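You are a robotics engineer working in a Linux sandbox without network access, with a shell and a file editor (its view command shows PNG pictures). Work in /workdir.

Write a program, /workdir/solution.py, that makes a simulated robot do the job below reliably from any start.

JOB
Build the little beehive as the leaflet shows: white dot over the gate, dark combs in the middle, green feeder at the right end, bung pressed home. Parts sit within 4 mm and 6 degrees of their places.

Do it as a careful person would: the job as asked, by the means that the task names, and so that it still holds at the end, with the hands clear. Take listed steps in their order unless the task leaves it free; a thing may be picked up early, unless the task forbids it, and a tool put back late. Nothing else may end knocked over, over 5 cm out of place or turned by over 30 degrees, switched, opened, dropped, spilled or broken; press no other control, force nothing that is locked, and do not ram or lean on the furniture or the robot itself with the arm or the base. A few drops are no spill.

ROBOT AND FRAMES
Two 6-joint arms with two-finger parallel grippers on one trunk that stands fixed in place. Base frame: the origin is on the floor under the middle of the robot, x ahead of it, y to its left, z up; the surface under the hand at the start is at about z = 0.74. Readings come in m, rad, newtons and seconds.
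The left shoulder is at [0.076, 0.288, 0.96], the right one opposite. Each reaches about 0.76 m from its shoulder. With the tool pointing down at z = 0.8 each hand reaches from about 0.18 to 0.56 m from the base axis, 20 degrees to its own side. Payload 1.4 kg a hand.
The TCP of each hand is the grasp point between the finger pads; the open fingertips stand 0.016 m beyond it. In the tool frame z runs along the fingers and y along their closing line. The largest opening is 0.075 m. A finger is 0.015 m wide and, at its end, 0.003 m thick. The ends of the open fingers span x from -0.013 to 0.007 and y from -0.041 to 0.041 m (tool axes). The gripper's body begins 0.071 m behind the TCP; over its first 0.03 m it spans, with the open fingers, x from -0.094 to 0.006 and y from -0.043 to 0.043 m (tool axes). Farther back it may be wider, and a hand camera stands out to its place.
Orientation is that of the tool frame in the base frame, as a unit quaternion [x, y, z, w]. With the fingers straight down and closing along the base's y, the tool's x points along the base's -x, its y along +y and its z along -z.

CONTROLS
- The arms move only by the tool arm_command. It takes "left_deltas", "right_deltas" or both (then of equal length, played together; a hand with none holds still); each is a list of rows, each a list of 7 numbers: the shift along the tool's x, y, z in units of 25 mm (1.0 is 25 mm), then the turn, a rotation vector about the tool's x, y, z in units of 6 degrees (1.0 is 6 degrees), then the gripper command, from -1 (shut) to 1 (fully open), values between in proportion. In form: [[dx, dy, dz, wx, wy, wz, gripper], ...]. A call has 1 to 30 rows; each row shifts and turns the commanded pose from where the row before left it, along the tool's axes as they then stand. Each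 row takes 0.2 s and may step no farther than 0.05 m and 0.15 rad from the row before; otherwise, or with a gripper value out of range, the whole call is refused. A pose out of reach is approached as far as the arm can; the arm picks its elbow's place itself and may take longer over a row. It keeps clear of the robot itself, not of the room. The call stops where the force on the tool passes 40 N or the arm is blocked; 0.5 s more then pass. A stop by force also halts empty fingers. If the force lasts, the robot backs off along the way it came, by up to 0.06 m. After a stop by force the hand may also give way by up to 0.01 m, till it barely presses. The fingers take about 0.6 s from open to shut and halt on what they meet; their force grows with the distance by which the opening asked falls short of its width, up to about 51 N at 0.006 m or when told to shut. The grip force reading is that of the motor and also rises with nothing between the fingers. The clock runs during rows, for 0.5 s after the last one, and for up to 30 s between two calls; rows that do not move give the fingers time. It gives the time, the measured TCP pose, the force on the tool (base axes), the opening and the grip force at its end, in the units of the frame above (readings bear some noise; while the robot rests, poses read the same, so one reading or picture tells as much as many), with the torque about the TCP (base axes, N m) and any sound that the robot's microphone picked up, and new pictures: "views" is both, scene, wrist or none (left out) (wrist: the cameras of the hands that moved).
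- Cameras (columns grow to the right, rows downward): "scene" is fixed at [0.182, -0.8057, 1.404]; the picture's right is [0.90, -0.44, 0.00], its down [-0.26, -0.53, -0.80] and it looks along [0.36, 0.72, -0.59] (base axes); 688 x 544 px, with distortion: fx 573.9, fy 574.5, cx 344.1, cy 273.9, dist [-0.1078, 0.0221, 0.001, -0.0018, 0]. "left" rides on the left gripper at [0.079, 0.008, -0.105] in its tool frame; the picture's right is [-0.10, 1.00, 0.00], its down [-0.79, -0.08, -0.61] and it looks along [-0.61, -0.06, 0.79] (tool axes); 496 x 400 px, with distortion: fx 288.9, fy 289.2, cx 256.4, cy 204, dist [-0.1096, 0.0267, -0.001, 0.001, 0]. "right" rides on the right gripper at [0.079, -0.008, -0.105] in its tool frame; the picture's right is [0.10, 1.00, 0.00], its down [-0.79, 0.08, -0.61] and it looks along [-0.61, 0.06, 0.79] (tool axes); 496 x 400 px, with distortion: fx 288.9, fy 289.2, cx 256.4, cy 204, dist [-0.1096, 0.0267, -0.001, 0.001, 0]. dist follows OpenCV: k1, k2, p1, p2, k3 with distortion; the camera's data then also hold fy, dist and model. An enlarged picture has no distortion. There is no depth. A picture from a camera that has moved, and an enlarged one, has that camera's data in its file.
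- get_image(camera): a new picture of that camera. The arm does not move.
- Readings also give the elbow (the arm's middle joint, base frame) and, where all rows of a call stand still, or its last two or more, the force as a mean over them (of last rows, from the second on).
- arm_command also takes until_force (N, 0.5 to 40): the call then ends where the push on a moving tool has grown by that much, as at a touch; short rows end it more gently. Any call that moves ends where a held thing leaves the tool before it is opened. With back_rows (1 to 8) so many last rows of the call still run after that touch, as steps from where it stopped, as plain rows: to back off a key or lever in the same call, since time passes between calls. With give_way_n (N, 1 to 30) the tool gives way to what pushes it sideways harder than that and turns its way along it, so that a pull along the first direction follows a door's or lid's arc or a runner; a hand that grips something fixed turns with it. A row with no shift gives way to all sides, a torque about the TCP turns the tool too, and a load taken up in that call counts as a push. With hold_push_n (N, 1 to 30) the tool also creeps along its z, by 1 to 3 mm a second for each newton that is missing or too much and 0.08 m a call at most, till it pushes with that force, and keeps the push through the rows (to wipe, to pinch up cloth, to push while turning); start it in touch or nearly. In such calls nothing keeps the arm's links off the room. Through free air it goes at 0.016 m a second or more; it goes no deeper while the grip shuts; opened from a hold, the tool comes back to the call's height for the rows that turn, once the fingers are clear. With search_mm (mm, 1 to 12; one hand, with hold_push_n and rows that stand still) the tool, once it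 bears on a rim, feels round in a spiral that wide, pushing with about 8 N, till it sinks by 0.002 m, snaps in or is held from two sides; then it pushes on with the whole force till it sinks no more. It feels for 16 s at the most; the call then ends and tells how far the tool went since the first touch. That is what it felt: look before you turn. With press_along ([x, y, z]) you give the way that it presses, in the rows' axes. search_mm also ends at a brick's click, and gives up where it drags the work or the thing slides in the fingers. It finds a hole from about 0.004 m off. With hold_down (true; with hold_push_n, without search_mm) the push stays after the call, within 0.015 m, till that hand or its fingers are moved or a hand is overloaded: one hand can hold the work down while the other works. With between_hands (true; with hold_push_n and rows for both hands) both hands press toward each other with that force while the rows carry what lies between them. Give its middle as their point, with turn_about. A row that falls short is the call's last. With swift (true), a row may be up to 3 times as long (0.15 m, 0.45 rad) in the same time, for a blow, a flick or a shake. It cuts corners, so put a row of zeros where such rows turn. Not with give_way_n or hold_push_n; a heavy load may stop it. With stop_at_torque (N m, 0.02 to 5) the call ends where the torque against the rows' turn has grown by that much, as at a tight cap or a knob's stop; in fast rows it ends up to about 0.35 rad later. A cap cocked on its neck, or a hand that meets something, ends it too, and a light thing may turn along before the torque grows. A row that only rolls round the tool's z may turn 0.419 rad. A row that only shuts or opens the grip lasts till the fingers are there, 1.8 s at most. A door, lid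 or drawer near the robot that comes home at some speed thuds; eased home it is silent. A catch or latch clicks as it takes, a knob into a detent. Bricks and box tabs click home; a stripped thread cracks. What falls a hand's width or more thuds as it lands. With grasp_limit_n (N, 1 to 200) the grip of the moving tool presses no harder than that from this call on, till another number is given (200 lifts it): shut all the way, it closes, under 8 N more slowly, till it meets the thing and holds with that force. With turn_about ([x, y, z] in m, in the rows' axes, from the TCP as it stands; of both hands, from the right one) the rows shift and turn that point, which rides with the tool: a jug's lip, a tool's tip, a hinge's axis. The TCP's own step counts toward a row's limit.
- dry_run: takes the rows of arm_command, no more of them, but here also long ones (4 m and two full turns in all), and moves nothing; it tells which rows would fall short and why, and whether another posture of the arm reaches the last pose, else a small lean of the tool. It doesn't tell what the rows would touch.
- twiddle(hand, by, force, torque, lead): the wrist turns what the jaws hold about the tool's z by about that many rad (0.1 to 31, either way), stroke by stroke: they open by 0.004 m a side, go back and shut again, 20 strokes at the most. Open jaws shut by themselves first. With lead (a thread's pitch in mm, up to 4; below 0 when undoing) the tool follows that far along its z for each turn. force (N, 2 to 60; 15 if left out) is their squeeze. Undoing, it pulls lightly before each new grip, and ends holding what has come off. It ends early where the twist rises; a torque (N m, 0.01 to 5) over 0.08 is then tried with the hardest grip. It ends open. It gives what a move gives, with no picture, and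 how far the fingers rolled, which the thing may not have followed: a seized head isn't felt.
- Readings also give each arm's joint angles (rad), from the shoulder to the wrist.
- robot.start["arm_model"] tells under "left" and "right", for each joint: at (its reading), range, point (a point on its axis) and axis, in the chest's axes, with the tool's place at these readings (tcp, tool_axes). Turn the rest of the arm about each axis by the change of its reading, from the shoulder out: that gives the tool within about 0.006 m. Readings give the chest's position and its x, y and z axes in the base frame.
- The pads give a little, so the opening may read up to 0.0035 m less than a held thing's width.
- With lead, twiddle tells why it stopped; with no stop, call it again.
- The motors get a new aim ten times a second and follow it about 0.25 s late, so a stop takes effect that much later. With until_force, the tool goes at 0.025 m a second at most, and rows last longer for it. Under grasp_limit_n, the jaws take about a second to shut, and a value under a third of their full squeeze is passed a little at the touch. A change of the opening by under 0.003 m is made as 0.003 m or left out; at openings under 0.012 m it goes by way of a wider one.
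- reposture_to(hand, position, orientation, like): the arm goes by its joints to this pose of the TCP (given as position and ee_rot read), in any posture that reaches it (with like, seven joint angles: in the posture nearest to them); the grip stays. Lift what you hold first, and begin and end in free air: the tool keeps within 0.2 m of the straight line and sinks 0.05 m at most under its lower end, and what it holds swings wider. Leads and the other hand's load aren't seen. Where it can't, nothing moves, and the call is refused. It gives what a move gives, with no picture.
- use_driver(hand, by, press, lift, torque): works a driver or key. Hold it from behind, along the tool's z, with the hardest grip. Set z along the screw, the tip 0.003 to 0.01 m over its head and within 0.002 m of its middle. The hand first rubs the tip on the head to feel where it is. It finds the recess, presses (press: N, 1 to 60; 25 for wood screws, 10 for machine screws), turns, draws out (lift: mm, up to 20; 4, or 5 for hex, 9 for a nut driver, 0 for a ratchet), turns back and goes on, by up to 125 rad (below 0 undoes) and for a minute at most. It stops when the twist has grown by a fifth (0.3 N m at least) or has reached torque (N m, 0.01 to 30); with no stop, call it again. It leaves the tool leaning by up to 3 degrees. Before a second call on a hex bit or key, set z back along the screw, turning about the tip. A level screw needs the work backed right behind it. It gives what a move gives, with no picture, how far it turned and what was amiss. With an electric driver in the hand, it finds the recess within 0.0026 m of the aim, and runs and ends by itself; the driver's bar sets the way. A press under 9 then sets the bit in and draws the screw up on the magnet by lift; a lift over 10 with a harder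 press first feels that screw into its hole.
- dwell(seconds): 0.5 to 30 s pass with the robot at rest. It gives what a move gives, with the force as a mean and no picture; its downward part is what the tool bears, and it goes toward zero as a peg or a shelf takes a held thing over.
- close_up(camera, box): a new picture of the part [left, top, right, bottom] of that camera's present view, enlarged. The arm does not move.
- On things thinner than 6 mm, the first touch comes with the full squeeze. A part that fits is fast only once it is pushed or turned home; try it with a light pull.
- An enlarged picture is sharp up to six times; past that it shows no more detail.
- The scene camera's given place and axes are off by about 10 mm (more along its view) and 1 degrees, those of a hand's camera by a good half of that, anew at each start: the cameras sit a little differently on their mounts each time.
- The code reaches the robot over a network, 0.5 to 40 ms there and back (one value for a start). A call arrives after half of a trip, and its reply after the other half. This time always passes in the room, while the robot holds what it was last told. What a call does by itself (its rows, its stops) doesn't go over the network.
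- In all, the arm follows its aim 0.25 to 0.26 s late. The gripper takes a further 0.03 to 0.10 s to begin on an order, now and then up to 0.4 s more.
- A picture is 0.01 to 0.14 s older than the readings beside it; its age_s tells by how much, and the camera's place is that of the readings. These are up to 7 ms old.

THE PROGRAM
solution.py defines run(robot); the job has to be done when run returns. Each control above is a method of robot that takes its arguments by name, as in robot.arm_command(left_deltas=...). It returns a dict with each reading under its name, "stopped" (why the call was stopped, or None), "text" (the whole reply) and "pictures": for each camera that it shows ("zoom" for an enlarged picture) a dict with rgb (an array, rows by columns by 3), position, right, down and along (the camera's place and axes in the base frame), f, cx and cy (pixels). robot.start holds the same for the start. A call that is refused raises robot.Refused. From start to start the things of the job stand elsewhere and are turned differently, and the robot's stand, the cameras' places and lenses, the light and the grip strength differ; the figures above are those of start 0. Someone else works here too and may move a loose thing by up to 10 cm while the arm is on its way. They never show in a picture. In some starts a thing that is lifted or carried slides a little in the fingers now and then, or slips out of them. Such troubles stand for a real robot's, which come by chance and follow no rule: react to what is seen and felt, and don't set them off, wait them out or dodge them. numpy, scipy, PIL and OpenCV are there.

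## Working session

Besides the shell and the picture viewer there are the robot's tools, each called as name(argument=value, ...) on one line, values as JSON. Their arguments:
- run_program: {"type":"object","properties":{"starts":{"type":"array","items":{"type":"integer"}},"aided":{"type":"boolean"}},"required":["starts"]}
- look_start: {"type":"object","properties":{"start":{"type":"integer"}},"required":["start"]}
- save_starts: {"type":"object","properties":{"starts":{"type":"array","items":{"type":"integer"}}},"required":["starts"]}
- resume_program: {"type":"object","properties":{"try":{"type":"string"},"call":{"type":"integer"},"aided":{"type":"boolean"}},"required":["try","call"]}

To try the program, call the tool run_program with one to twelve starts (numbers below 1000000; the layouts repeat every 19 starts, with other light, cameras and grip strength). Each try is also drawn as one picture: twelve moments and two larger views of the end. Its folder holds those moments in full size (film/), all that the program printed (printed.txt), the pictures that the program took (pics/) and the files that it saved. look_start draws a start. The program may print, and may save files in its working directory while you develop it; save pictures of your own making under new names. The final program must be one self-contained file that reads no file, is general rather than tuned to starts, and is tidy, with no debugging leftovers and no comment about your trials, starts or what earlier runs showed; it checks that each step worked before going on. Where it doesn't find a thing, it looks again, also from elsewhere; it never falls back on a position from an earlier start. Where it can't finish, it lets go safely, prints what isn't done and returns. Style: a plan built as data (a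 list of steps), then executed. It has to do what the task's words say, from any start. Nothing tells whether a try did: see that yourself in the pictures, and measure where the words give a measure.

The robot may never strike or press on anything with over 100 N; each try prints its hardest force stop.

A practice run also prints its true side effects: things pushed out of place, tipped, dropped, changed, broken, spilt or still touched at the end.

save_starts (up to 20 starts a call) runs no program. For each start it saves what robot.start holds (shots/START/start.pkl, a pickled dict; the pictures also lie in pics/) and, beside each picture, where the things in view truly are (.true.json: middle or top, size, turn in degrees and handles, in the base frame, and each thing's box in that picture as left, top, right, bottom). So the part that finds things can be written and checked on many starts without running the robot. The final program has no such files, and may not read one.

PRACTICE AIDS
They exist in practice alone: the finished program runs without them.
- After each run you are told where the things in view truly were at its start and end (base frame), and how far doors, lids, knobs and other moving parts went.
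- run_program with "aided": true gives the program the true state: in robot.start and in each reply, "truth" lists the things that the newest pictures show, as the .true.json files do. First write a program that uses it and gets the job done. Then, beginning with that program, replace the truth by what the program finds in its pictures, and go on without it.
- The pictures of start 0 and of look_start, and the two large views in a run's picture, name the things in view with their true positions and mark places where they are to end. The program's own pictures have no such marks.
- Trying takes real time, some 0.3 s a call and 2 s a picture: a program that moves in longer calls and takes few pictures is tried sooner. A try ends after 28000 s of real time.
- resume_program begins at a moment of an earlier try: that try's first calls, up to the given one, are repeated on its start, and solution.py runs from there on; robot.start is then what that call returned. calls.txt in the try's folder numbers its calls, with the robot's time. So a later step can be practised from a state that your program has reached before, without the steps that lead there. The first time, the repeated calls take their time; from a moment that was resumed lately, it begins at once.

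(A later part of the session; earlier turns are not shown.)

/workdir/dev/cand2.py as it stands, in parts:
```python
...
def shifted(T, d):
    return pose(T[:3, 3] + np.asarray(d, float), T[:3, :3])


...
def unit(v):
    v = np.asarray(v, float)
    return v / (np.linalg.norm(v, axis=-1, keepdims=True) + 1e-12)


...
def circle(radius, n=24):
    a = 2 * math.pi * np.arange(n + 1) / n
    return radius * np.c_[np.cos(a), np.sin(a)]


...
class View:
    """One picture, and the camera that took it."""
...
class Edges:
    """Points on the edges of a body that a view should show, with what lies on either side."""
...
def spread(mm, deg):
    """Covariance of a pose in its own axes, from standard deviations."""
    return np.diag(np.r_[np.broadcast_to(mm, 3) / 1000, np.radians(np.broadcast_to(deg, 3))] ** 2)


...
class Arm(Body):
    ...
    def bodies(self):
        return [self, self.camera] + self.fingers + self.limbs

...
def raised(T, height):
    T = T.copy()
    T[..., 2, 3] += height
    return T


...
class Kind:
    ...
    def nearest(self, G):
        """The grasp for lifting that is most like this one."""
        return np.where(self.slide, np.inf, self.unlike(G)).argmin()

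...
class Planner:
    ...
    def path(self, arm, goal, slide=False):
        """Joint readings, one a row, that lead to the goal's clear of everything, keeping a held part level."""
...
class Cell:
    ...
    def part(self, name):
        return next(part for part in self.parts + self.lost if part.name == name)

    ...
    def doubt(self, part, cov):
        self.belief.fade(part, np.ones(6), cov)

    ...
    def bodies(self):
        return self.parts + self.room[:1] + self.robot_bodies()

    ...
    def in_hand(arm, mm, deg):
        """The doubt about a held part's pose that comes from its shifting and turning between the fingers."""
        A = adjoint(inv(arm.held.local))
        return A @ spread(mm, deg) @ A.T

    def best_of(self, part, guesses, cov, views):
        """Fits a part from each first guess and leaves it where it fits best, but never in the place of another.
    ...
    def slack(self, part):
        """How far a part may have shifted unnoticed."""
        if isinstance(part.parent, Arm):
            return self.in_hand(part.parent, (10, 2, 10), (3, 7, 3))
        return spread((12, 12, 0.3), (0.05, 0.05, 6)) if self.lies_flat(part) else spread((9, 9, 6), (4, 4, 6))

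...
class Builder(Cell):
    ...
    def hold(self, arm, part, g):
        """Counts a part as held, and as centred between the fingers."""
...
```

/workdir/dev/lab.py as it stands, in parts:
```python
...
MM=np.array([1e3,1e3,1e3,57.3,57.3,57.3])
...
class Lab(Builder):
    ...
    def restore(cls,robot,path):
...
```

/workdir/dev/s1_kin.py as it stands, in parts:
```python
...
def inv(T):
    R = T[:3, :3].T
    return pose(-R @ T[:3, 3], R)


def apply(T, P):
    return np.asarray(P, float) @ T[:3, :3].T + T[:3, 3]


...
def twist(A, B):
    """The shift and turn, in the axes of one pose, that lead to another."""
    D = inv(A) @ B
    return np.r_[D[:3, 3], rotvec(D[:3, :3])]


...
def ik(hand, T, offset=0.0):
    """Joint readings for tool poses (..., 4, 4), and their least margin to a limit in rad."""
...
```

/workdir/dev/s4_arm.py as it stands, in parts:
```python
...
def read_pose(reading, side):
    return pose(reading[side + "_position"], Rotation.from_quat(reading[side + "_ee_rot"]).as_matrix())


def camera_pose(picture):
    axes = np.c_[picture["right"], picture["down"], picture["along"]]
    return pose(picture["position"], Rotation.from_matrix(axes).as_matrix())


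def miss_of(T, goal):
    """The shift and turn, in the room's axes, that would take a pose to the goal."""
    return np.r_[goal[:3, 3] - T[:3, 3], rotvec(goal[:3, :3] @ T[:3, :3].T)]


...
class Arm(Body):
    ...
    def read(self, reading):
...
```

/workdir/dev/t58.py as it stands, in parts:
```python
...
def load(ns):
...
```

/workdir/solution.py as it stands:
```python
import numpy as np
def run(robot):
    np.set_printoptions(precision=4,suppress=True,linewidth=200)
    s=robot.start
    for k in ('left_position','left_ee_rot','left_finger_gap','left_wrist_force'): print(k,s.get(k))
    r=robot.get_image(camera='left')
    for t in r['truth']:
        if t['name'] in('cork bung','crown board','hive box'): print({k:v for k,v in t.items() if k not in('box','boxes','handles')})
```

```bash
cd /workdir/dev; cp cand2.py ../solution.py; sed -n 1,400p s3_see.py
```

```text
from s2_shape import *  #dev

# ---------------------------------------------------------------- pictures


class Body:
    """Something with a pose (a part, a piece of the robot, a camera), riding on its parent if it has one."""

    def __init__(self, name, shape=None, local=None, parent=None):
        self.name, self.shape, self.local, self.parent = name, shape, local, parent

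    @property
    def T(self):
        return self.local if self.parent is None else self.parent.T @ self.local

    @T.setter
    def T(self, T):
        self.local = T if self.parent is None else inv(self.parent.T) @ T

    def attach(self, parent):
        T = self.T
        self.parent = parent
        self.T = T

    def line(self):
        return [self] + ([] if self.parent is None else self.parent.line())

    def link(self):
        """How the pose follows from the body's share of the filter's state."""
        return np.eye(6)

    def correct(self, change, found):
        self.local = self.local @ nudge(change) if found is None else found


class View:
    """One picture, and the camera that took it."""

    def __init__(self, picture, camera):
        self.camera = camera
        self.rgb = np.ascontiguousarray(picture["rgb"][..., :3])
        self.size = np.array(self.rgb.shape[1::-1])
        self.f = np.array([picture["f"], picture.get("fy", picture["f"])])
        self.c = np.array([picture["cx"], picture["cy"]])
        self.dist = np.array(picture.get("dist", np.zeros(5)), float)
        self.soft = cv2.GaussianBlur(self.rgb.astype(np.float32), (0, 0), 0.7)

    def project(self, P):
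        """Pixels and depths of points in the room."""
        Q = apply(inv(self.camera.T), P)
        z = np.maximum(Q[..., 2], 1e-3)
        x, y = np.clip(Q[..., 0] / z, -9, 9), np.clip(Q[..., 1] / z, -9, 9)
        k1, k2, p1, p2 = self.dist[:4]
        r = x * x + y * y
        k = 1 + k1 * r + k2 * r * r
        u = x * k + 2 * p1 * x * y + p2 * (r + 2 * x * x)
        v = y * k + 2 * p2 * x * y + p1 * (r + 2 * y * y)
        return np.stack([u, v], -1) * self.f + self.c, Q[..., 2]

    def rays(self, uv):
        xy = (np.asarray(uv, float) - self.c) / self.f
        xy = cv2.undistortPoints(xy.reshape(-1, 1, 2), np.eye(3), self.dist).reshape(-1, 2)
        return unit(np.c_[xy, np.ones(len(xy))]) @ self.camera.T[:3, :3].T

    def inside(self, uv, border=2):
        return ((uv >= border) & (uv <= self.size - 1 - border)).all(-1)


# Per material: bounds of log(red/green), log(blue/green) and the brightest channel; usual brightness.
PALETTE = {
    ANY: (-9, 9, -9, 9, 0, 255, 130), TABLE: (0.02, 0.28, -0.32, -0.06, 25, 225, 130),
    PINE: (0.0, 0.34, -0.58, -0.16, 45, 255, 200), BLUE: (-0.65, -0.22, 0.10, 0.5, 20, 255, 170),
    YELLOW: (0.0, 0.32, -1.2, -0.45, 40, 255, 180), RED: (0.7, 1.8, -0.35, 0.15, 40, 255, 100),
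    GREEN: (-0.85, -0.2, -0.7, -0.15, 5, 230, 125), DARK: (0.2, 0.62, -0.55, -0.08, 5, 135, 60),
    TEAK: (0.28, 0.62, -0.52, -0.26, 30, 220, 115), WHITE: (-0.08, 0.08, -0.08, 0.08, 110, 255, 250),
    BLACK: (-0.16, 0.08, -0.1, 0.18, 0, 115, 50), WAX: (0.03, 0.45, -1.05, -0.42, 15, 255, 140),
    CORK: (0.1, 0.45, -0.7, -0.25, 30, 230, 130), BAR: (-0.85, 0.62, -0.7, -0.08, 5, 255, 130)}
BOUNDS = np.array([PALETTE[k][:6] for k in range(len(PALETTE))], np.float32)
ALBEDO = np.array([PALETTE[k][6] for k in range(len(PALETTE))], np.float32)


def tones(colour):
    c = np.log(colour + 12)
    return c[..., 0] - c[..., 1], c[..., 2] - c[..., 1], colour.max(-1)


def suits(tone, stuff):
    """How well colours suit a material, from 0 to 1."""
    bounds, off, hue = BOUNDS[stuff], 0.0, np.maximum(0.07, 7 / (tone[2] + 12))
    for k, slack in enumerate((hue, hue, 25.0)):
        off = off + (np.maximum(np.maximum(bounds[..., 2 * k] - tone[k], tone[k] - bounds[..., 2 * k + 1]), 0) / slack) ** 2
    return np.exp(-off)


def sample(image, uv):
    """Bilinear lookup at pixels of shape (n, m, 2)."""
    uv = uv.astype(np.float32)
    return cv2.remap(image, uv[..., 0], uv[..., 1], cv2.INTER_LINEAR, borderMode=cv2.BORDER_REPLICATE)


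def cast(origin, rays, bodies, own=None):
    """Distance, material, normal and body of what each ray meets first; ties go to `own`. No camera sees itself."""
    n = len(rays)
    best, stuff, normal, who = np.full(n, np.inf), np.full(n, ANY), np.tile(UP, (n, 1)), np.full(n, -1)
    for index, body in enumerate(bodies):
        shape, R = body.shape, body.T[:3, :3]
        o, d = (origin - body.T[:3, 3]) @ R, rays @ R
        with np.errstate(divide="ignore", invalid="ignore"):
            a, b = (shape.lo - 1e-4 - o) / d, (shape.hi + 1e-4 - o) / d
        near = np.nonzero(np.maximum(np.minimum(a, b).max(1), 0) < np.maximum(a, b).min(1))[0]
        if len(near) and o.any():
            t, face = shape.hit(o, d[near])
            t = t + (0.0 if own is None or body is own else 0.003)
            first = t < best[near]
            near, face = near[first], face[first]
            best[near], stuff[near], who[near] = t[first], shape.stuff[face], index
            normal[near] = shape.planes[face, :3] @ R.T
    return best, stuff, normal, who


class Edges:
    """Points on the edges of a body that a view should show, with what lies on either side."""

    def __init__(self, view, body, bodies, pitch=6.0, most=450):
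        self.view, self.body = view, body
        shape, R, eye = body.shape, body.T[:3, :3], view.camera.T[:3, 3]
        P = apply(body.T, shape.points)
        facing = np.einsum("nij,nj->ni", shape.normals, (eye - P) @ R) > 0
        smooth = (shape.normals[:, 0] * shape.normals[:, 1]).sum(1) > 0.9
        uv, z = view.project(P)
        i = np.nonzero(facing.any(1) & ~(smooth & facing.all(1)) & (z > 0.02) & view.inside(uv, 4))[0]
        step = view.project(P[i] + 1e-4 * shape.tangent[i] @ R.T)[0] - uv[i]
        pixels = np.linalg.norm(step, axis=1) * 1e4
        density = np.minimum(pixels * shape.spacing / pitch, 1.0) * (shape.to_end[i] * pixels > 1.5)
        density *= min(1.0, 2.0 * most / max(density.sum(), 1))
        chosen = np.diff(np.floor(np.cumsum(density) + 0.5), prepend=0) > 0
        i, tangent = i[chosen], unit(step[chosen])
        normal = np.c_[tangent[:, 1], -tangent[:, 0]]
        ray = P[i] - eye
        reach = np.linalg.norm(ray, axis=1)
        aside = 4e-5 * unit(np.cross(shape.tangent[i] @ R.T, ray))
        aside *= np.sign(((view.project(P[i] + aside)[0] - uv[i]) * normal).sum(1))[:, None]
        hits = cast(eye, unit(np.vstack([ray - aside, ray + aside])), bodies, body)
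        t, stuff, face = (a.reshape(2, len(i), *a.shape[1:]) for a in hits[:3])
        on = np.abs(t - reach) < 0.0008
        real = (stuff[0] != stuff[1]) | ((face[0] * face[1]).sum(1) < 0.9) | ~on.all(0)
        seen = on.any(0) & (t.min(0) > reach - 0.0008) & real
        self.index, self.normal, self.uv = i[seen], normal[seen], uv[i[seen]]
        self.points = shape.points[self.index]
        self.stuff, self.face, self.outward = stuff[:, seen], face[:, seen], (1.0 * on[0] - on[1])[seen]
        self.length = (shape.spacing / density[chosen])[seen]
        self.count = len(self.index)

    def match(self, span, keep=5):
        """Finds the likeliest picture edges along each point's normal."""
        view = self.view
        s = np.arange(-span - 3, span + 4)
        line = self.uv[:, None] + s[None, :, None] * self.normal[:, None]
        along = 1.5 * np.c_[-self.normal[:, 1], self.normal[:, 0]][:, None]
        colour = (sample(view.soft, line - along) + sample(view.soft, line) + sample(view.soft, line + along)) / 3
        slope = np.linalg.norm(colour[:, 2:] - colour[:, :-2], axis=2)
        before, middle, after = slope[:, 1:-3], slope[:, 2:-2], slope[:, 3:-1]
        behind, ahead = (colour[:, :-6] + colour[:, 1:-5]) / 2, (colour[:, 6:] + colour[:, 5:-1]) / 2
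        contrast = middle / (np.linalg.norm(colour[:, 3:-3], axis=2) + 40)
        score = contrast ** 2 / (contrast ** 2 + 0.05 ** 2)
        score *= (middle >= before) & (middle > after) & view.inside(line[:, 3:-3], 1)
        score *= self.likeness(behind, ahead)
        place = s[3:-3] + 0.5 * (before - after) / np.minimum(before - 2 * middle + after, -1e-6)
        order = np.argsort(-score, axis=1)[:, :keep]
        self.score = np.take_along_axis(score, order, 1)
        self.place = np.where(self.score > 0, np.take_along_axis(place, order, 1), 0.0)
        self.lit = colour[:, span:span + 7].max((1, 2)) > 45

    def likeness(self, behind, ahead):
        """How well the colours on the two sides suit what should lie there; any background may be in deep shade."""
        sides = (tones(behind), tones(ahead))
        shade = [np.clip((40 - sides[k][2]) / 12, 0, 0.8) * (self.outward == 2 * k - 1)[:, None] for k in (0, 1)]
        own = [np.maximum(suits(sides[k], self.stuff[k][:, None]), shade[k]) for k in (0, 1)]
        result = np.ones(behind.shape[:2])
        for k in (0, 1):
            other = self.stuff[1 - k]
            rare = np.select([np.isin(other, (ANY, PINE, TABLE)), other == YELLOW], [0.0, 0.96], 0.8)[:, None]
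            result *= np.where((self.stuff[k] == ANY)[:, None], 1 - rare * suits(sides[k], other[:, None]), 0.12 + 0.88 * own[k])
        light = np.log(ALBEDO[self.stuff] * (0.7 + 0.3 * np.clip(self.face[..., 2], 0, 1)))
        expected = np.where((self.stuff == ANY).any(0), 0.0, light[1] - light[0])[:, None]
        wrong = (np.abs(expected) > 0.22) & (expected * (ahead.sum(2) - behind.sum(2)) < 0) & (sum(shade) < 0.4)
        return result * np.where(wrong, 0.15, 1.0)

    def offsets(self):
        """How far each point has moved along its normal since it was matched."""
        uv = self.view.project(apply(self.body.T, self.points))[0]
        return ((uv - self.uv) * self.normal).sum(1)

    def pull(self, sigma):
        """Miss of each point in pixels and its weight, blending the candidates within sigma."""
        miss = self.place - self.offsets()[:, None]
        w = self.score * np.exp(-0.5 * (miss / sigma) ** 2)
        total = w.sum(1)
        return (w * miss).sum(1) / (total + 1e-9), total / (total + 0.15)

    def gradient(self):
        """Pixels along the normal per metre that each point moves in the room, and the points."""
        P = apply(self.body.T, self.points)
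        uv = self.view.project(P[:, None] + 1e-5 * np.vstack([np.zeros(3), np.eye(3)]))[0]
        return ((uv[:, 1:] - uv[:, :1]) * self.normal[:, None]).sum(2) * 1e5, P


def spread(mm, deg):
    """Covariance of a pose in its own axes, from standard deviations."""
    return np.diag(np.r_[np.broadcast_to(mm, 3) / 1000, np.radians(np.broadcast_to(deg, 3))] ** 2)


class Fit:
    """Moves free bodies till the edges of the shown ones lie on the edges in the pictures."""

    def __init__(self, views, shown, bodies, free, cov):
        self.views, self.shown, self.bodies, self.free = views, shown, bodies, free
        self.start = [body.local.copy() for body in free]
        self.root = np.linalg.cholesky(cov + 1e-12 * np.eye(len(cov)))
        self.u, self.H, self.edges = np.zeros(len(cov)), np.eye(len(cov)), []

    def place(self, u):
        """Sets the free bodies to a deviation from their start, counted in standard deviations."""
        self.u = u
        for body, start, d in zip(self.free, self.start, (self.root @ u).reshape(-1, 6)):
            body.local = start @ nudge(d)

    def collect(self, share, least, most):
        """Matches edges anew, searching that share of the doubt about each body's place in each picture."""
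        self.edges = []
        for view in self.views:
            for body in self.shown:
                edges = Edges(view, body, self.bodies)
                if edges.count >= 3:
                    edges.A, edges.scale = self.slopes(edges)
                    doubt = np.percentile(np.linalg.norm(edges.A, axis=1), 75)
                    edges.span = int(max(least, 0.001 * np.median(edges.scale), share * min(2.6 * doubt, most)))
                    edges.match(edges.span)
                    self.edges.append(edges)

    def slopes(self, edges):
        """Pixels along each normal per standard deviation of the free bodies, and per metre."""
        g, P = edges.gradient()
        J = np.zeros((edges.count, 6 * len(self.free)))
        riding, looking = edges.body.line(), edges.view.camera.line()
        for k, body in enumerate(self.free):
            sign = (body in riding) - (body in looking)
            if sign:
                T = body.T
                J[:, 6 * k:6 * k + 6] = sign * np.c_[g @ T[:3, :3], np.cross(P - T[:3, 3], g) @ T[:3, :3]]
        return J @ self.root, np.linalg.norm(g, axis=1)

    def vote(self, rng):
        """Tries many places within the doubt and goes to the one that explains the most edges."""
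        A, place, score = (np.vstack([getattr(e, name) for e in self.edges]) for name in ("A", "place", "score"))
        span = np.concatenate([np.full(e.count, e.span) for e in self.edges])
        weight = np.concatenate([np.where(e.stuff[0] != e.stuff[1], 1.0, 0.5) for e in self.edges])
        pick = rng.permutation(len(A))[:500]
        A, place, score, span, weight = A[pick], place[pick], score[pick], span[pick], weight[pick]
        _, size, ways = np.linalg.svd(A, full_matrices=False)
        ways, size = ways[size > 8][:14], size[size > 8][:14]
        if not len(ways):
            return
        A = A @ ways.T

        def rate(U, sigma):
            miss = (place - (U @ A.T)[..., None]).astype(np.float32)
            w = score * np.exp(-0.5 * (miss / sigma[:, None]) ** 2)
            return w.max(2) @ weight - 0.7 * (U * U).sum(1), miss, w

        U = rng.normal(size=(900, len(ways))) * np.linspace(0, 1.4, 900)[:, None]
        U *= np.minimum(1.0, 0.4 * np.linalg.norm(span) / size)
        U = U[np.argsort(-rate(U, np.maximum(2.0, 0.15 * span))[0])[:30]]
        for share in (0.25, 0.2, 0.15, 0.12, 0.09, 0.07, 0.05, 0.03):
            sigma = np.maximum(1.5, share * span)
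            _, miss, w = rate(U, sigma)
            total = w.sum(2)
            miss, w = (w * miss).sum(2) / (total + 1e-9), total / (total + 0.15) * weight / sigma ** 2
            H = (A.T * w[:, None]) @ A + np.eye(len(ways))
            U = U + np.linalg.solve(H, ((w * miss) @ A - U)[..., None])[..., 0]
        self.place(U[rate(U, np.full(len(A), 1.5))[0].argmax()] @ ways)

    def step(self, share):
        """One Gauss-Newton step; candidates count within that share of the searched span.

        Blur and rounded edges let each body look a little swollen or shrunk, which is fitted too.
        """
        H, b = np.eye(len(self.u)), -self.u
        for edges in self.edges:
            sigma = max(1.0, share * edges.span)
            miss, w = edges.pull(sigma)
            w = w * np.minimum(1.0, edges.length / 0.012) / (0.7 * sigma ** 2 + (0.0004 * edges.scale) ** 2)
            swell = edges.outward * np.hypot(0.12, 0.00015 * edges.scale)
            shared, total = edges.A.T @ (w * swell), 1 + w @ swell ** 2
            H = H + edges.A.T @ (edges.A * w[:, None]) - np.outer(shared, shared) / total
            b = b + edges.A.T @ (w * miss) - shared * (w * swell @ miss) / total
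        self.H = H
        self.place(self.u + np.linalg.solve(H, b))

    def run(self, span):
        self.collect(1.0, 5, span)
        if self.edges:
            self.vote(np.random.default_rng(0))
            for share, least, shares in ((0.25, 5, (0.4, 0.3, 0.2, 0.15)), (0.0, 4, (0.3, 0.2, 0.2, 0.2))):
                self.collect(share, least, span)
                for each in shares:
                    self.step(each)
        return self

    def undo(self):
        self.place(0 * self.u)

    def quality(self, body=None, creases=False):
        """The share of the expected outline that was found, and how many points were expected.

        Then the same share for just those edges that tell of the direction in which it is least.
        """
        found, expected = np.zeros((2, 3, 3))
        for edges in self.edges:
            if body in (None, edges.body):
                near = np.abs(edges.place - edges.offsets()[:, None]) < 1.2 + 0.0005 * edges.scale[:, None]
                across = unit(edges.gradient()[0]) * (((edges.stuff[0] != edges.stuff[1]) | creases) & edges.lit)[:, None]
                found += across.T * np.minimum(1.0, 2 * (edges.score * near).max(1)) @ across
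                expected += across.T @ across
        least = np.linalg.eigvals(np.linalg.solve(expected + 4 * np.eye(3), found + 4 * np.eye(3))).real.min()
        return np.trace(found) / max(np.trace(expected), 1.0), round(np.trace(expected)), least


class Belief:
    """A Kalman filter over all that is only roughly known: parts, cameras and the errors of the arms."""

    def __init__(self):
        self.P, self.slots = np.zeros((0, 0)), {}

    def reset(self, body, cov):
        if body not in self.slots:
            self.slots[body] = slice(len(self.P), len(self.P) + len(cov))
            self.P = np.pad(self.P, (0, len(cov)))
        self.fade(body, np.zeros(len(cov)), cov)

    def fade(self, body, keep, cov):
        """Keeps a share of each of a body's errors and adds new doubt."""
        s = self.slots[body]
        self.P[s] *= np.reshape(keep, (-1, 1))
        self.P[:, s] *= keep
        self.P[s, s] += cov

    def links(self, bodies):
        """How the poses of these bodies follow from the filter's state."""
        G = np.zeros((6 * len(bodies), len(self.P)))
        for k, body in enumerate(bodies):
            G[6 * k:6 * k + 6, self.slots[body]] = body.link()
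        return G

    def fit(self, views, shown, bodies, span=56):
        involved = [b for body in shown + [view.camera for view in views] for b in body.line()]
        free = [body for body in self.slots if body in involved]
        G = self.links(free)
        return Fit(views, shown, bodies, free, G @ self.P @ G.T).run(span)

    def absorb(self, fit):
        found = [body.local for body in fit.free]
        fit_u = fit.u
        fit.undo()
        K = np.linalg.solve(fit.root, self.links(fit.free) @ self.P).T
        change = K @ fit_u
        self.P = self.P - K @ (np.eye(len(fit_u)) - np.linalg.inv(fit.H)) @ K.T
        self.P = (self.P + self.P.T) / 2
        for body, s in self.slots.items():
            body.correct(change[s], found[fit.free.index(body)] if body in fit.free else None)
        fit.u = fit_u

    def sway(self, camera, T):
        """How a pose that rides on a camera follows from the filter's state."""
        return np.hstack([adjoint(inv(T) @ body.T) for body in camera.line()]) @ self.links(camera.line())

    def lean(self, J, miss, cov):
        """Goes part of the way to explain a miss, but is no surer for it."""
        change = self.P @ J.T @ np.linalg.solve(J @ self.P @ J.T + cov, miss)
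        for body, s in self.slots.items():
            body.correct(change[s], None)
```

```bash
cd /workdir/dev; export OMP_NUM_THREADS=1 OPENBLAS_NUM_THREADS=1; ls ../runs/054_start5011/*.pkl | tr '\n' ' ' | sed 's#../runs/054_start5011/##g'; echo; ./lg.sh 054 340 420; cat ../runs/053_start5011/pics/411_left.json; sed -n 120,150p s4_arm.py; sed -n 396,440p s7_cell.py
```

```text
log.pkl snaps.pkl state121.pkl state159.pkl state189.pkl state224.pkl state261.pkl state296.pkl state329.pkl state359.pkl state36.pkl state387.pkl state398.pkl state57.pkl state58.pkl state89.pkl 
[352 680s 574] aimed [0.8] [-1.2 -0.4  7.1 -0.3  0.3 -0.1] | err [-0.1  0.1  0.1] t0
[353 682s 575] dipped [-0.2  0.5 -0.5  0.5 -0.1 -0.1] | err [-1.  -0.6 -1.5] t0
[358 686s 580] left [-1.1  0.7  0.  -0.1  0.1 -0.4] | err [ 0.2 -0.5  0. ] t0
[359 686s 581] ROUTE bung (299,31,740,-13) l35[2 4]>(531,36,878,90) 0.5
[365 700s 590] at grasp [ 0.9  0.7  1.1  0.  -0.3 -0. ]
[377 719s 609] aimed [0.9] [-0.7 -1.6  9.8 -0.3 -0.   0.1] | err [-0.8 -1.5 -0.7] t1
[378 721s 611] dipped [ 0.4  0.3 -5.9  1.2 -0.9  0.1] | err [-0.9 -1.  -1.4] t1
[379 723s 612] dipped [  0.8   0.5 -12.8   1.8  -1.1   0.2] | err [-0.5 -1.  -1.3] t1
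[386 731s 620] left [ 0.  -0.1  0.2  0.3 -0.2  0. ] | err [-1.1 -0.1 -0.3] t0
[391 737s 626] over 0.68138237752648 [-0.2 -1.4 -8.5  0.2 -0.3 -0.2]
[392 738s 627] touch [ 0.3 -1.6 -2.2 -0.1 -0.9 -0.2] | err [-0.  -0.1 -0.2] t0
[393 742s 631] REPLY {'heard': 'snap'}
[393 742s 631] push [-0.3 -1.6 -0.9 -0.3 -1.1 -0.2] | err [-0.  -0.1  0.8] t0
[398 746s 636] ROUTE roof (571,-275,739,91) r62[16  0]~15>(530,36,855,-90) 7.4
[407 775s 651] at grasp [-0.8 -1.4 -1.   0.2  0.3 -0. ]
{"position": [0.4194, 0.1099, 0.9832], "right": [0.5556, 0.8306, 0.0393], "down": [0.2505, -0.2122, 0.9445], "along": [0.7928, -0.515, -0.326], "f": 288.9, "cx": 256.4, "cy": 204.0, "fy": 289.2, "dist": [-0.1096, 0.0267, -0.001, 0.001, 0], "model": "radial", "age_s": 0.03}    """A hand at its true pose; it learns how far its readings are off."""

    def __init__(self, side, robot, belief, on_reply):
        mount = inv(read_pose(robot.start, side)) @ camera_pose(robot.start["pictures"][side])
        super().__init__(side, palm_shape())
        self.side, self.robot, self.belief, self.on_reply = side, robot, belief, on_reply
        self.error = np.zeros(18)  # joint offsets; shift and tilt of the shoulder; a passing error of the hand
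        self.camera = Body(side + " camera", None, mount, self)
        self.fingers = [Body("finger", finger_shape(sign), None, self) for sign in (-1, 1)]
        self.limbs = [Body("limb", link_shape(*size)) for size in LIMBS]
        self.q, self.held = joints_of(side, robot.start[side + "_joint angles"]), None
        self.servo, self.flex, self.sagged = Servo(side, self.q), np.zeros(6), False
        usual = ik(side, pose(shoulder(side) + [0.35, 0, -0.1], tool_axes(0)))[0]
        mix = np.eye(18)
        mix[6:9, :6] = -jacobian(side, usual)[:3]
        sigma = np.r_[0.008, 0.012, 0.012, 0.055, 0.035, 0.05, [0.004] * 3, [0.007] * 3, [0.001] * 3, [0.003] * 3]
        self.unknown = mix @ np.diag(sigma ** 2) @ mix.T
        belief.reset(self, self.unknown)
        self.read(robot.start)
        self.opening = self.gap
        self.calibrate(View(robot.start["pictures"][side], self.camera))

    def calibrate(self, view):
        """Finds how the camera really sits on the hand from where it shows the fingers."""
        given, cov, tried = self.camera.local, spread((5, 5, 9), 0.45), []
        for shift in itertools.product((-0.006, 0, 0.006), (-0.007, 0, 0.007), (-0.012, 0, 0.012)):
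            self.camera.local = given @ pose(shift)
            share, count, _ = Fit([view], self.fingers, self.fingers, [self.camera], cov).run(56).quality()
            tried.append((share * count / (count + 20), self.camera.local[:3, 3]))
        self.camera.local = pose(max(tried, key=lambda each: each[0])[1], given[:3, :3])
        self.belief.reset(self.camera, cov)

    def calibrate(self):
        """Learns how far off the cameras and arms are, doubting anew what was learnt while few things were known."""
        self.doubt(self.scene, SCENE)
        for part in self.parts:
            self.doubt(part, spread((8, 8, 0.1), (0, 0, 2)) * (0.01 if part.parent else 1.0))
        for arm in self.arms.values():
            self.belief.reset(arm, arm.unknown)
            self.park(arm)
        self.overview = View(self.picture("scene"), self.scene)
        self.fit([self.overview, self.scene_view([part for part in self.parts if part.name != "leaflet"])], span=14)
        for hand in HANDS:
            for azimuth in (10, -20, -45):
                with contextlib.suppress(Mishap):
                    self.look_out(hand, azimuth, 0.38, 20)
```

```bash
cd /workdir/dev; export OMP_NUM_THREADS=1 OPENBLAS_NUM_THREADS=1; grep -n "def joints_of" -A6 s1_kin.py; grep -n "def read_pose" -A4 s1_kin.py; cat > t63.py <<'E'
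# approximate perception replay of a built run's pictures on a logged run's state
import os,json,pickle,sys
sys.path.insert(0,'/workdir/dev')
from lab import *
import s4_arm
os.makedirs('/tmp/rp',exist_ok=True); os.chdir('/tmp/rp')
D='/workdir/runs/053_start5011/pics/'
start,log=pickle.load(open('/workdir/runs/054_start5011/log.pkl','rb'))
class R:
    Refused=ValueError
R.start=start
def pic(n):
    f=[x for x in os.listdir(D) if x.startswith(f'{n:03d}_') and x.endswith('json')][0]; j=json.load(open(D+f)); j['rgb']=cv2.imread(D+f[:-5]+'.png')[...,::-1]; return j
def fresh():
    c=Lab.restore(R,'/workdir/runs/054_start5011/state359.pkl'); c.f=sys.stdout; return c
mount=inv(read_pose(start,'left'))@camera_pose(start['pictures']['left'])
def move(c,n,gap):
    T=camera_pose(pic(n))@inv(mount); q=ik('left',T)[0]
    jo,rp=s4_arm.joints_of,s4_arm.read_pose
    s4_arm.joints_of=lambda *a:q; s4_arm.read_pose=lambda *a:T
    c.arms['left'].read({'left_joint angles':0,'left_finger_gap':gap}); s4_arm.joints_of,s4_arm.read_pose=jo,rp
def look(c,n,*focus):
    c.picture=lambda cam,box=None: pic(n if cam!='scene' else n+1)
    c.look(c.arms['left'],*focus)
def rel(c):
    b,k=c.part('bung'),c.part('crown board'); return (apply(b.T,b.shape.centre)-apply(k.T,k.shape.centre))*1e3
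if __name__=='__main__':
    c=fresh(); arm=c.arms['left']; b,k=c.part('bung'),c.part('crown board')
    c.doubt(k,spread(2,.5)); move(c,390,.06); look(c,390,k,c.part('box')); print('crown',k.T[:3,3]*1e3)
    move(c,397,.058); look(c,397,b)
    g=b.kind.nearest(inv(b.T)@raised(arm.T,-.04)); b.T=arm.T@inv(b.kind.G[g]); move(c,403,.036); b.T=arm.T@inv(b.kind.G[g]); c.hold(arm,b,g); look(c,403,b); print('in hand',twist(inv(b.kind.G[g]),b.local)*MM)
    for n in (407,411,422,432,441,449,455,472,477):
        move(c,n,.036); T0=arm.T; look(c,n,b,k); print(n,'rel',rel(c),'crown',k.T[:3,3]*1e3,'hand moved',miss_of(T0,arm.T)*MM,'in hand',twist(inv(b.kind.G[g]),b.local)*MM)
E
python3 t63.py 2>&1 | cut -c1-220
```

```text
107:def joints_of(hand, angles):
108-    """The six moving joints, with the same signs for both arms."""
109-    s, q = -SIDE[hand], angles
110-    return np.array([s * q[0], q[1], q[3], q[4], s * (q[5] - math.pi / 2), s * q[6]])
111-
112-
113-def chain(hand, q):
[359 0s 3]   o0 gat:0.3/33/0.2 gat:0.4/40/0.4 BAD gate block
[359 0s 4]   o2 gat:0.4/40/0.4 
crown [531.1  35.8 867.5]
[359 0s 4]   o4  
[359 0s 5]   o6 bun:0.7/36/0.7 bung[ 0.1 -0.9 -0.9  0.2 -1.6 -0.2] 
in hand [ 0.1 -0.9 -0.9  0.2 -1.6 -0.2]
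[359 0s 5]   o8 gat:0.4/21/0.3 gat:0.4/41/0.4 bun:0.5/34/0.6 
407 rel [-3.5  2.7 52.8] crown [531.3  35.8 867.7] hand moved [-0.8  0.  -0.8  0.   0.1 -0.1] in hand [-0.3 -1.8 -1.2 -0.3 -1.4 -0. ]
[359 0s 6]   o10 gat:0.4/21/0.3 bun:0.6/35/0.6 
411 rel [-2.9  4.1 38.6] crown [531.3  35.6 867.9] hand moved [ 0.2 -0.1  0.4  0.1  0.   0.1] in hand [-0.2 -1.8 -1.2 -0.5 -1.7 -0. ]
[359 0s 7]   o12 gat:0.4/21/0.2 bun:0.6/35/0.6 BAD gate block
[359 0s 8]   o14 bun:0.6/35/0.6 
422 rel [-3.9  1.5 34.1] crown [531.3  35.3 868. ] hand moved [-0.2 -0.6  0.2  0.1  0.  -0. ] in hand [-0.1 -1.5 -1.  -0.4 -2.  -0. ]
[359 0s 8]   o16 gat:0.4/21/0.3 bun:0.6/36/0.6 
432 rel [-4.6  4.2 36.2] crown [531.4  35.1 868.2] hand moved [-0.2 -0.5 -0.   0.   0.   0. ] in hand [-0.5 -1.6 -1.3 -0.4 -1.7 -0. ]
[359 0s 9]   o18 gat:0.4/21/0.3 bun:0.6/35/0.6 
441 rel [-2.6  2.3 37.7] crown [531.5  34.9 868.3] hand moved [ 0.3  0.4  0.1  0.  -0.   0.1] in hand [-0.2 -1.6 -1.2 -0.4 -2.  -0.1]
[359 0s 10]   o20 gat:0.4/21/0.3 bun:0.6/35/0.6 
449 rel [-5.1  2.5 35.4] crown [531.5  34.7 868.4] hand moved [-0.2 -0.4 -0.1  0.   0.  -0. ] in hand [-0.2 -1.7 -1.2 -0.5 -2.2 -0. ]
[359 0s 11]   o22 gat:0.4/21/0.2 bun:0.6/36/0.6 BAD gate block
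[359 0s 11]   o24 bun:0.6/36/0.6 
455 rel [-2.4  2.5 38.3] crown [531.6  34.5 868.4] hand moved [-0.4 -1.1  0.4  0.  -0.  -0.1] in hand [-0.4 -1.8 -1.3 -0.4 -2.2 -0.3]
[359 0s 12]   o26 gat:0.4/18/0.3 bun:0.7/35/0.7 
472 rel [ 3.8  0.6 57.5] crown [531.8  34.4 868.5] hand moved [ 0.4  1.  -0.4 -0.  -0.   0.1] in hand [-1.3 -3.  -1.6 -0.8 -1.9 -0.2]
[359 0s 13]   o28 gat:0.4/18/0.3 bun:0.6/35/0.6 
477 rel [-11.2   7.5  42.7] crown [531.8  34.3 868.5] hand moved [-0.4  0.1  0.1  0.1  0.1  0. ] in hand [-1.1 -3.1 -1.8 -0.7 -2.  -0.3]
```

```bash
cd /workdir/dev; export OMP_NUM_THREADS=1 OPENBLAS_NUM_THREADS=1; cat > t64.py <<'E'
from t63 import *
c=fresh(); c.f=open('/dev/null','w'); arm=c.arms['left']; b,k=c.part('bung'),c.part('crown board')
c.doubt(k,spread(2,.5)); move(c,390,.06); look(c,390,k,c.part('box'))
move(c,397,.058); look(c,397,b)
g=b.kind.nearest(inv(b.T)@raised(arm.T,-.04)); move(c,403,.036); b.T=arm.T@inv(b.kind.G[g]); c.hold(arm,b,g); tiles=[]
for n in (403,407,411):
    move(c,n,.036); look(c,n,b,*([k] if n>403 else [])); good=b.local.copy()
    v=View(pic(n),arm.camera); ray=unit(apply(good,b.shape.centre)-arm.camera.local[:3,3]); print(n,'ray',ray)
    for name,cov in (('tight',c.in_hand(arm,(2.5,.8,2.5),2.5)),('slack',c.slack(b))):
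      for d in (-10,-5,0,5,10,15):
        s,f=c.best_of(b,[shifted(good,ray*d/1000)],cov,[v]); print('  ',name,d,round(s,2),round(f,1),'along',round((apply(b.local,b.shape.centre)-apply(good,b.shape.centre))@ray*1e3,1),twist(good,b.local)*MM)
    for d in (0,7):
        b.local=shifted(good,ray*d/1000); e=Edges(v,b,c.bodies(),2.0); im=cv2.resize(v.rgb[100:220,200:320],None,fx=5,fy=5,interpolation=cv2.INTER_CUBIC); im=(255*(im/255.)**.6).astype('uint8')
        for u in e.uv: cv2.circle(im,(int((u[0]-200+.5)*5),int((u[1]-100+.5)*5)),1,(0,255,0),-1)
        tiles.append(im[...,::-1])
    b.local=good
cv2.imwrite('/tmp/s.png',np.vstack([np.hstack(tiles[0::2]),np.hstack(tiles[1::2])]))
E
python3 t64.py 2>&1 | cut -c1-220
```

```text
403 ray [-0.5 -0.   0.9]
   tight -10 0.52 23.6 along -7.5 [ 4.8  5.8  2.6  1.  -1.2  0.4]
   tight -5 0.61 27.9 along -2.8 [ 1.4  2.4  0.9  0.9 -0.   0.1]
   tight 0 0.67 30.1 along 1.5 [-0.9 -1.3 -0.6 -0.4  0.6  0.1]
   tight 5 0.88 39.4 along 6.8 [-4.2 -5.8 -2.5 -2.2  2.5  0. ]
   tight 10 0.8 33.9 along 10.0 [-5.8 -8.4 -3.7 -3.1  1.5 -0.6]
   tight 15 0.83 35.1 along 12.4 [ -7.1 -10.4  -4.7  -3.1   2.3  -0.2]
   slack -10 0.84 36.4 along 8.2 [-5.  -7.2 -2.9 -3.4  2.2  0.1]
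   slack -5 0.87 39.7 along 7.7 [-4.8 -6.7 -2.7 -3.1  2.4  0.2]
   slack 0 0.83 35.2 along 8.9 [-5.3 -7.8 -3.2 -3.7  1.6  0.1]
   slack 5 0.8 34.1 along 9.1 [-5.4 -7.9 -3.3 -3.6  1.5 -0.1]
   slack 10 0.79 33.3 along 9.1 [-5.3 -7.9 -3.2 -3.5  1.6 -0. ]
   slack 15 0.8 35.4 along 9.6 [-5.6 -8.3 -3.4 -4.   0.8 -0.3]
407 ray [-0.5 -0.   0.9]
   tight -10 0.42 18.9 along -8.3 [ 5.2  6.1  3.2  0.4 -1.7  0.4]
   tight -5 0.46 20.6 along -3.4 [ 2.3  2.2  1.4 -0.5 -1.1  0.1]
   tight 0 0.59 28.8 along 1.3 [-0.8 -1.3 -0.3 -0.4  0.7  0.6]
   tight 5 0.59 26.4 along 6.6 [-4.1 -5.6 -2.4 -2.6  1.6 -0.4]
   tight 10 0.64 26.3 along 13.0 [-6.7 -9.4 -6.2  0.   1.  -0.3]
   tight 15 0.66 29.5 along 16.0 [ -7.3 -12.3  -7.8  -0.7   0.5   0.3]
   slack -10 0.62 25.9 along 7.0 [-4.3 -6.3 -2.5 -3.1  3.   0.1]
   slack -5 0.64 29.4 along 12.7 [-6.5 -9.3 -5.8 -0.5 -0.2 -0.1]
   slack 0 0.65 30.0 along 14.8 [ -7.8 -10.7  -7.    0.    1.4  -0.3]
   slack 5 0.69 30.3 along 15.8 [ -7.8 -11.8  -7.5  -0.2   1.    0.1]
   slack 10 0.67 30.7 along 15.7 [ -8.  -11.8  -7.4  -0.6   1.6   0.2]
   slack 15 0.66 28.3 along 17.1 [ -8.6 -12.3  -8.3   0.4   0.6   0.3]
411 ray [-0.5 -0.   0.9]
   tight -10 0.49 22.7 along -9.3 [ 6.   6.9  3.7  0.9 -2.2  0.3]
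   tight -5 0.45 20.7 along -3.7 [ 2.1  2.9  1.4  0.4 -0.8 -0. ]
   tight 0 0.51 22.8 along 0.2 [-0.1 -0.4 -0.1 -0.8 -0.2 -0.1]
   tight 5 0.59 26.4 along 4.7 [-3.1 -3.7 -1.7 -0.7  1.6 -0.2]
   tight 10 0.47 19.8 along 8.7 [-5.2 -7.1 -3.3 -1.7  2.3 -0. ]
   tight 15 0.56 24.7 along 15.4 [ -7.6 -10.2  -7.9   2.4  -0.2  -0.4]
   slack -10 0.6 23.7 along -4.9 [ 4.7  5.8  0.6  7.  -4.7  0.3]
   slack -5 0.56 23.2 along -5.7 [ 5.4  6.7  0.8  7.5 -6.  -0.1]
   slack 0 0.38 14.7 along -3.2 [ 1.9  3.7  2.2  6.  -2.2 -0.1]
   slack 5 0.57 21.9 along -1.1 [ 2.6  3.3 -1.2  7.6 -4.7 -0.1]
   slack 10 0.57 22.1 along 10.6 [-5.4 -5.8 -5.9  4.8 -0.3  0.1]
   slack 15 0.56 21.0 along 16.0 [ -9.1 -10.   -8.    3.    1.   -0.1]
```

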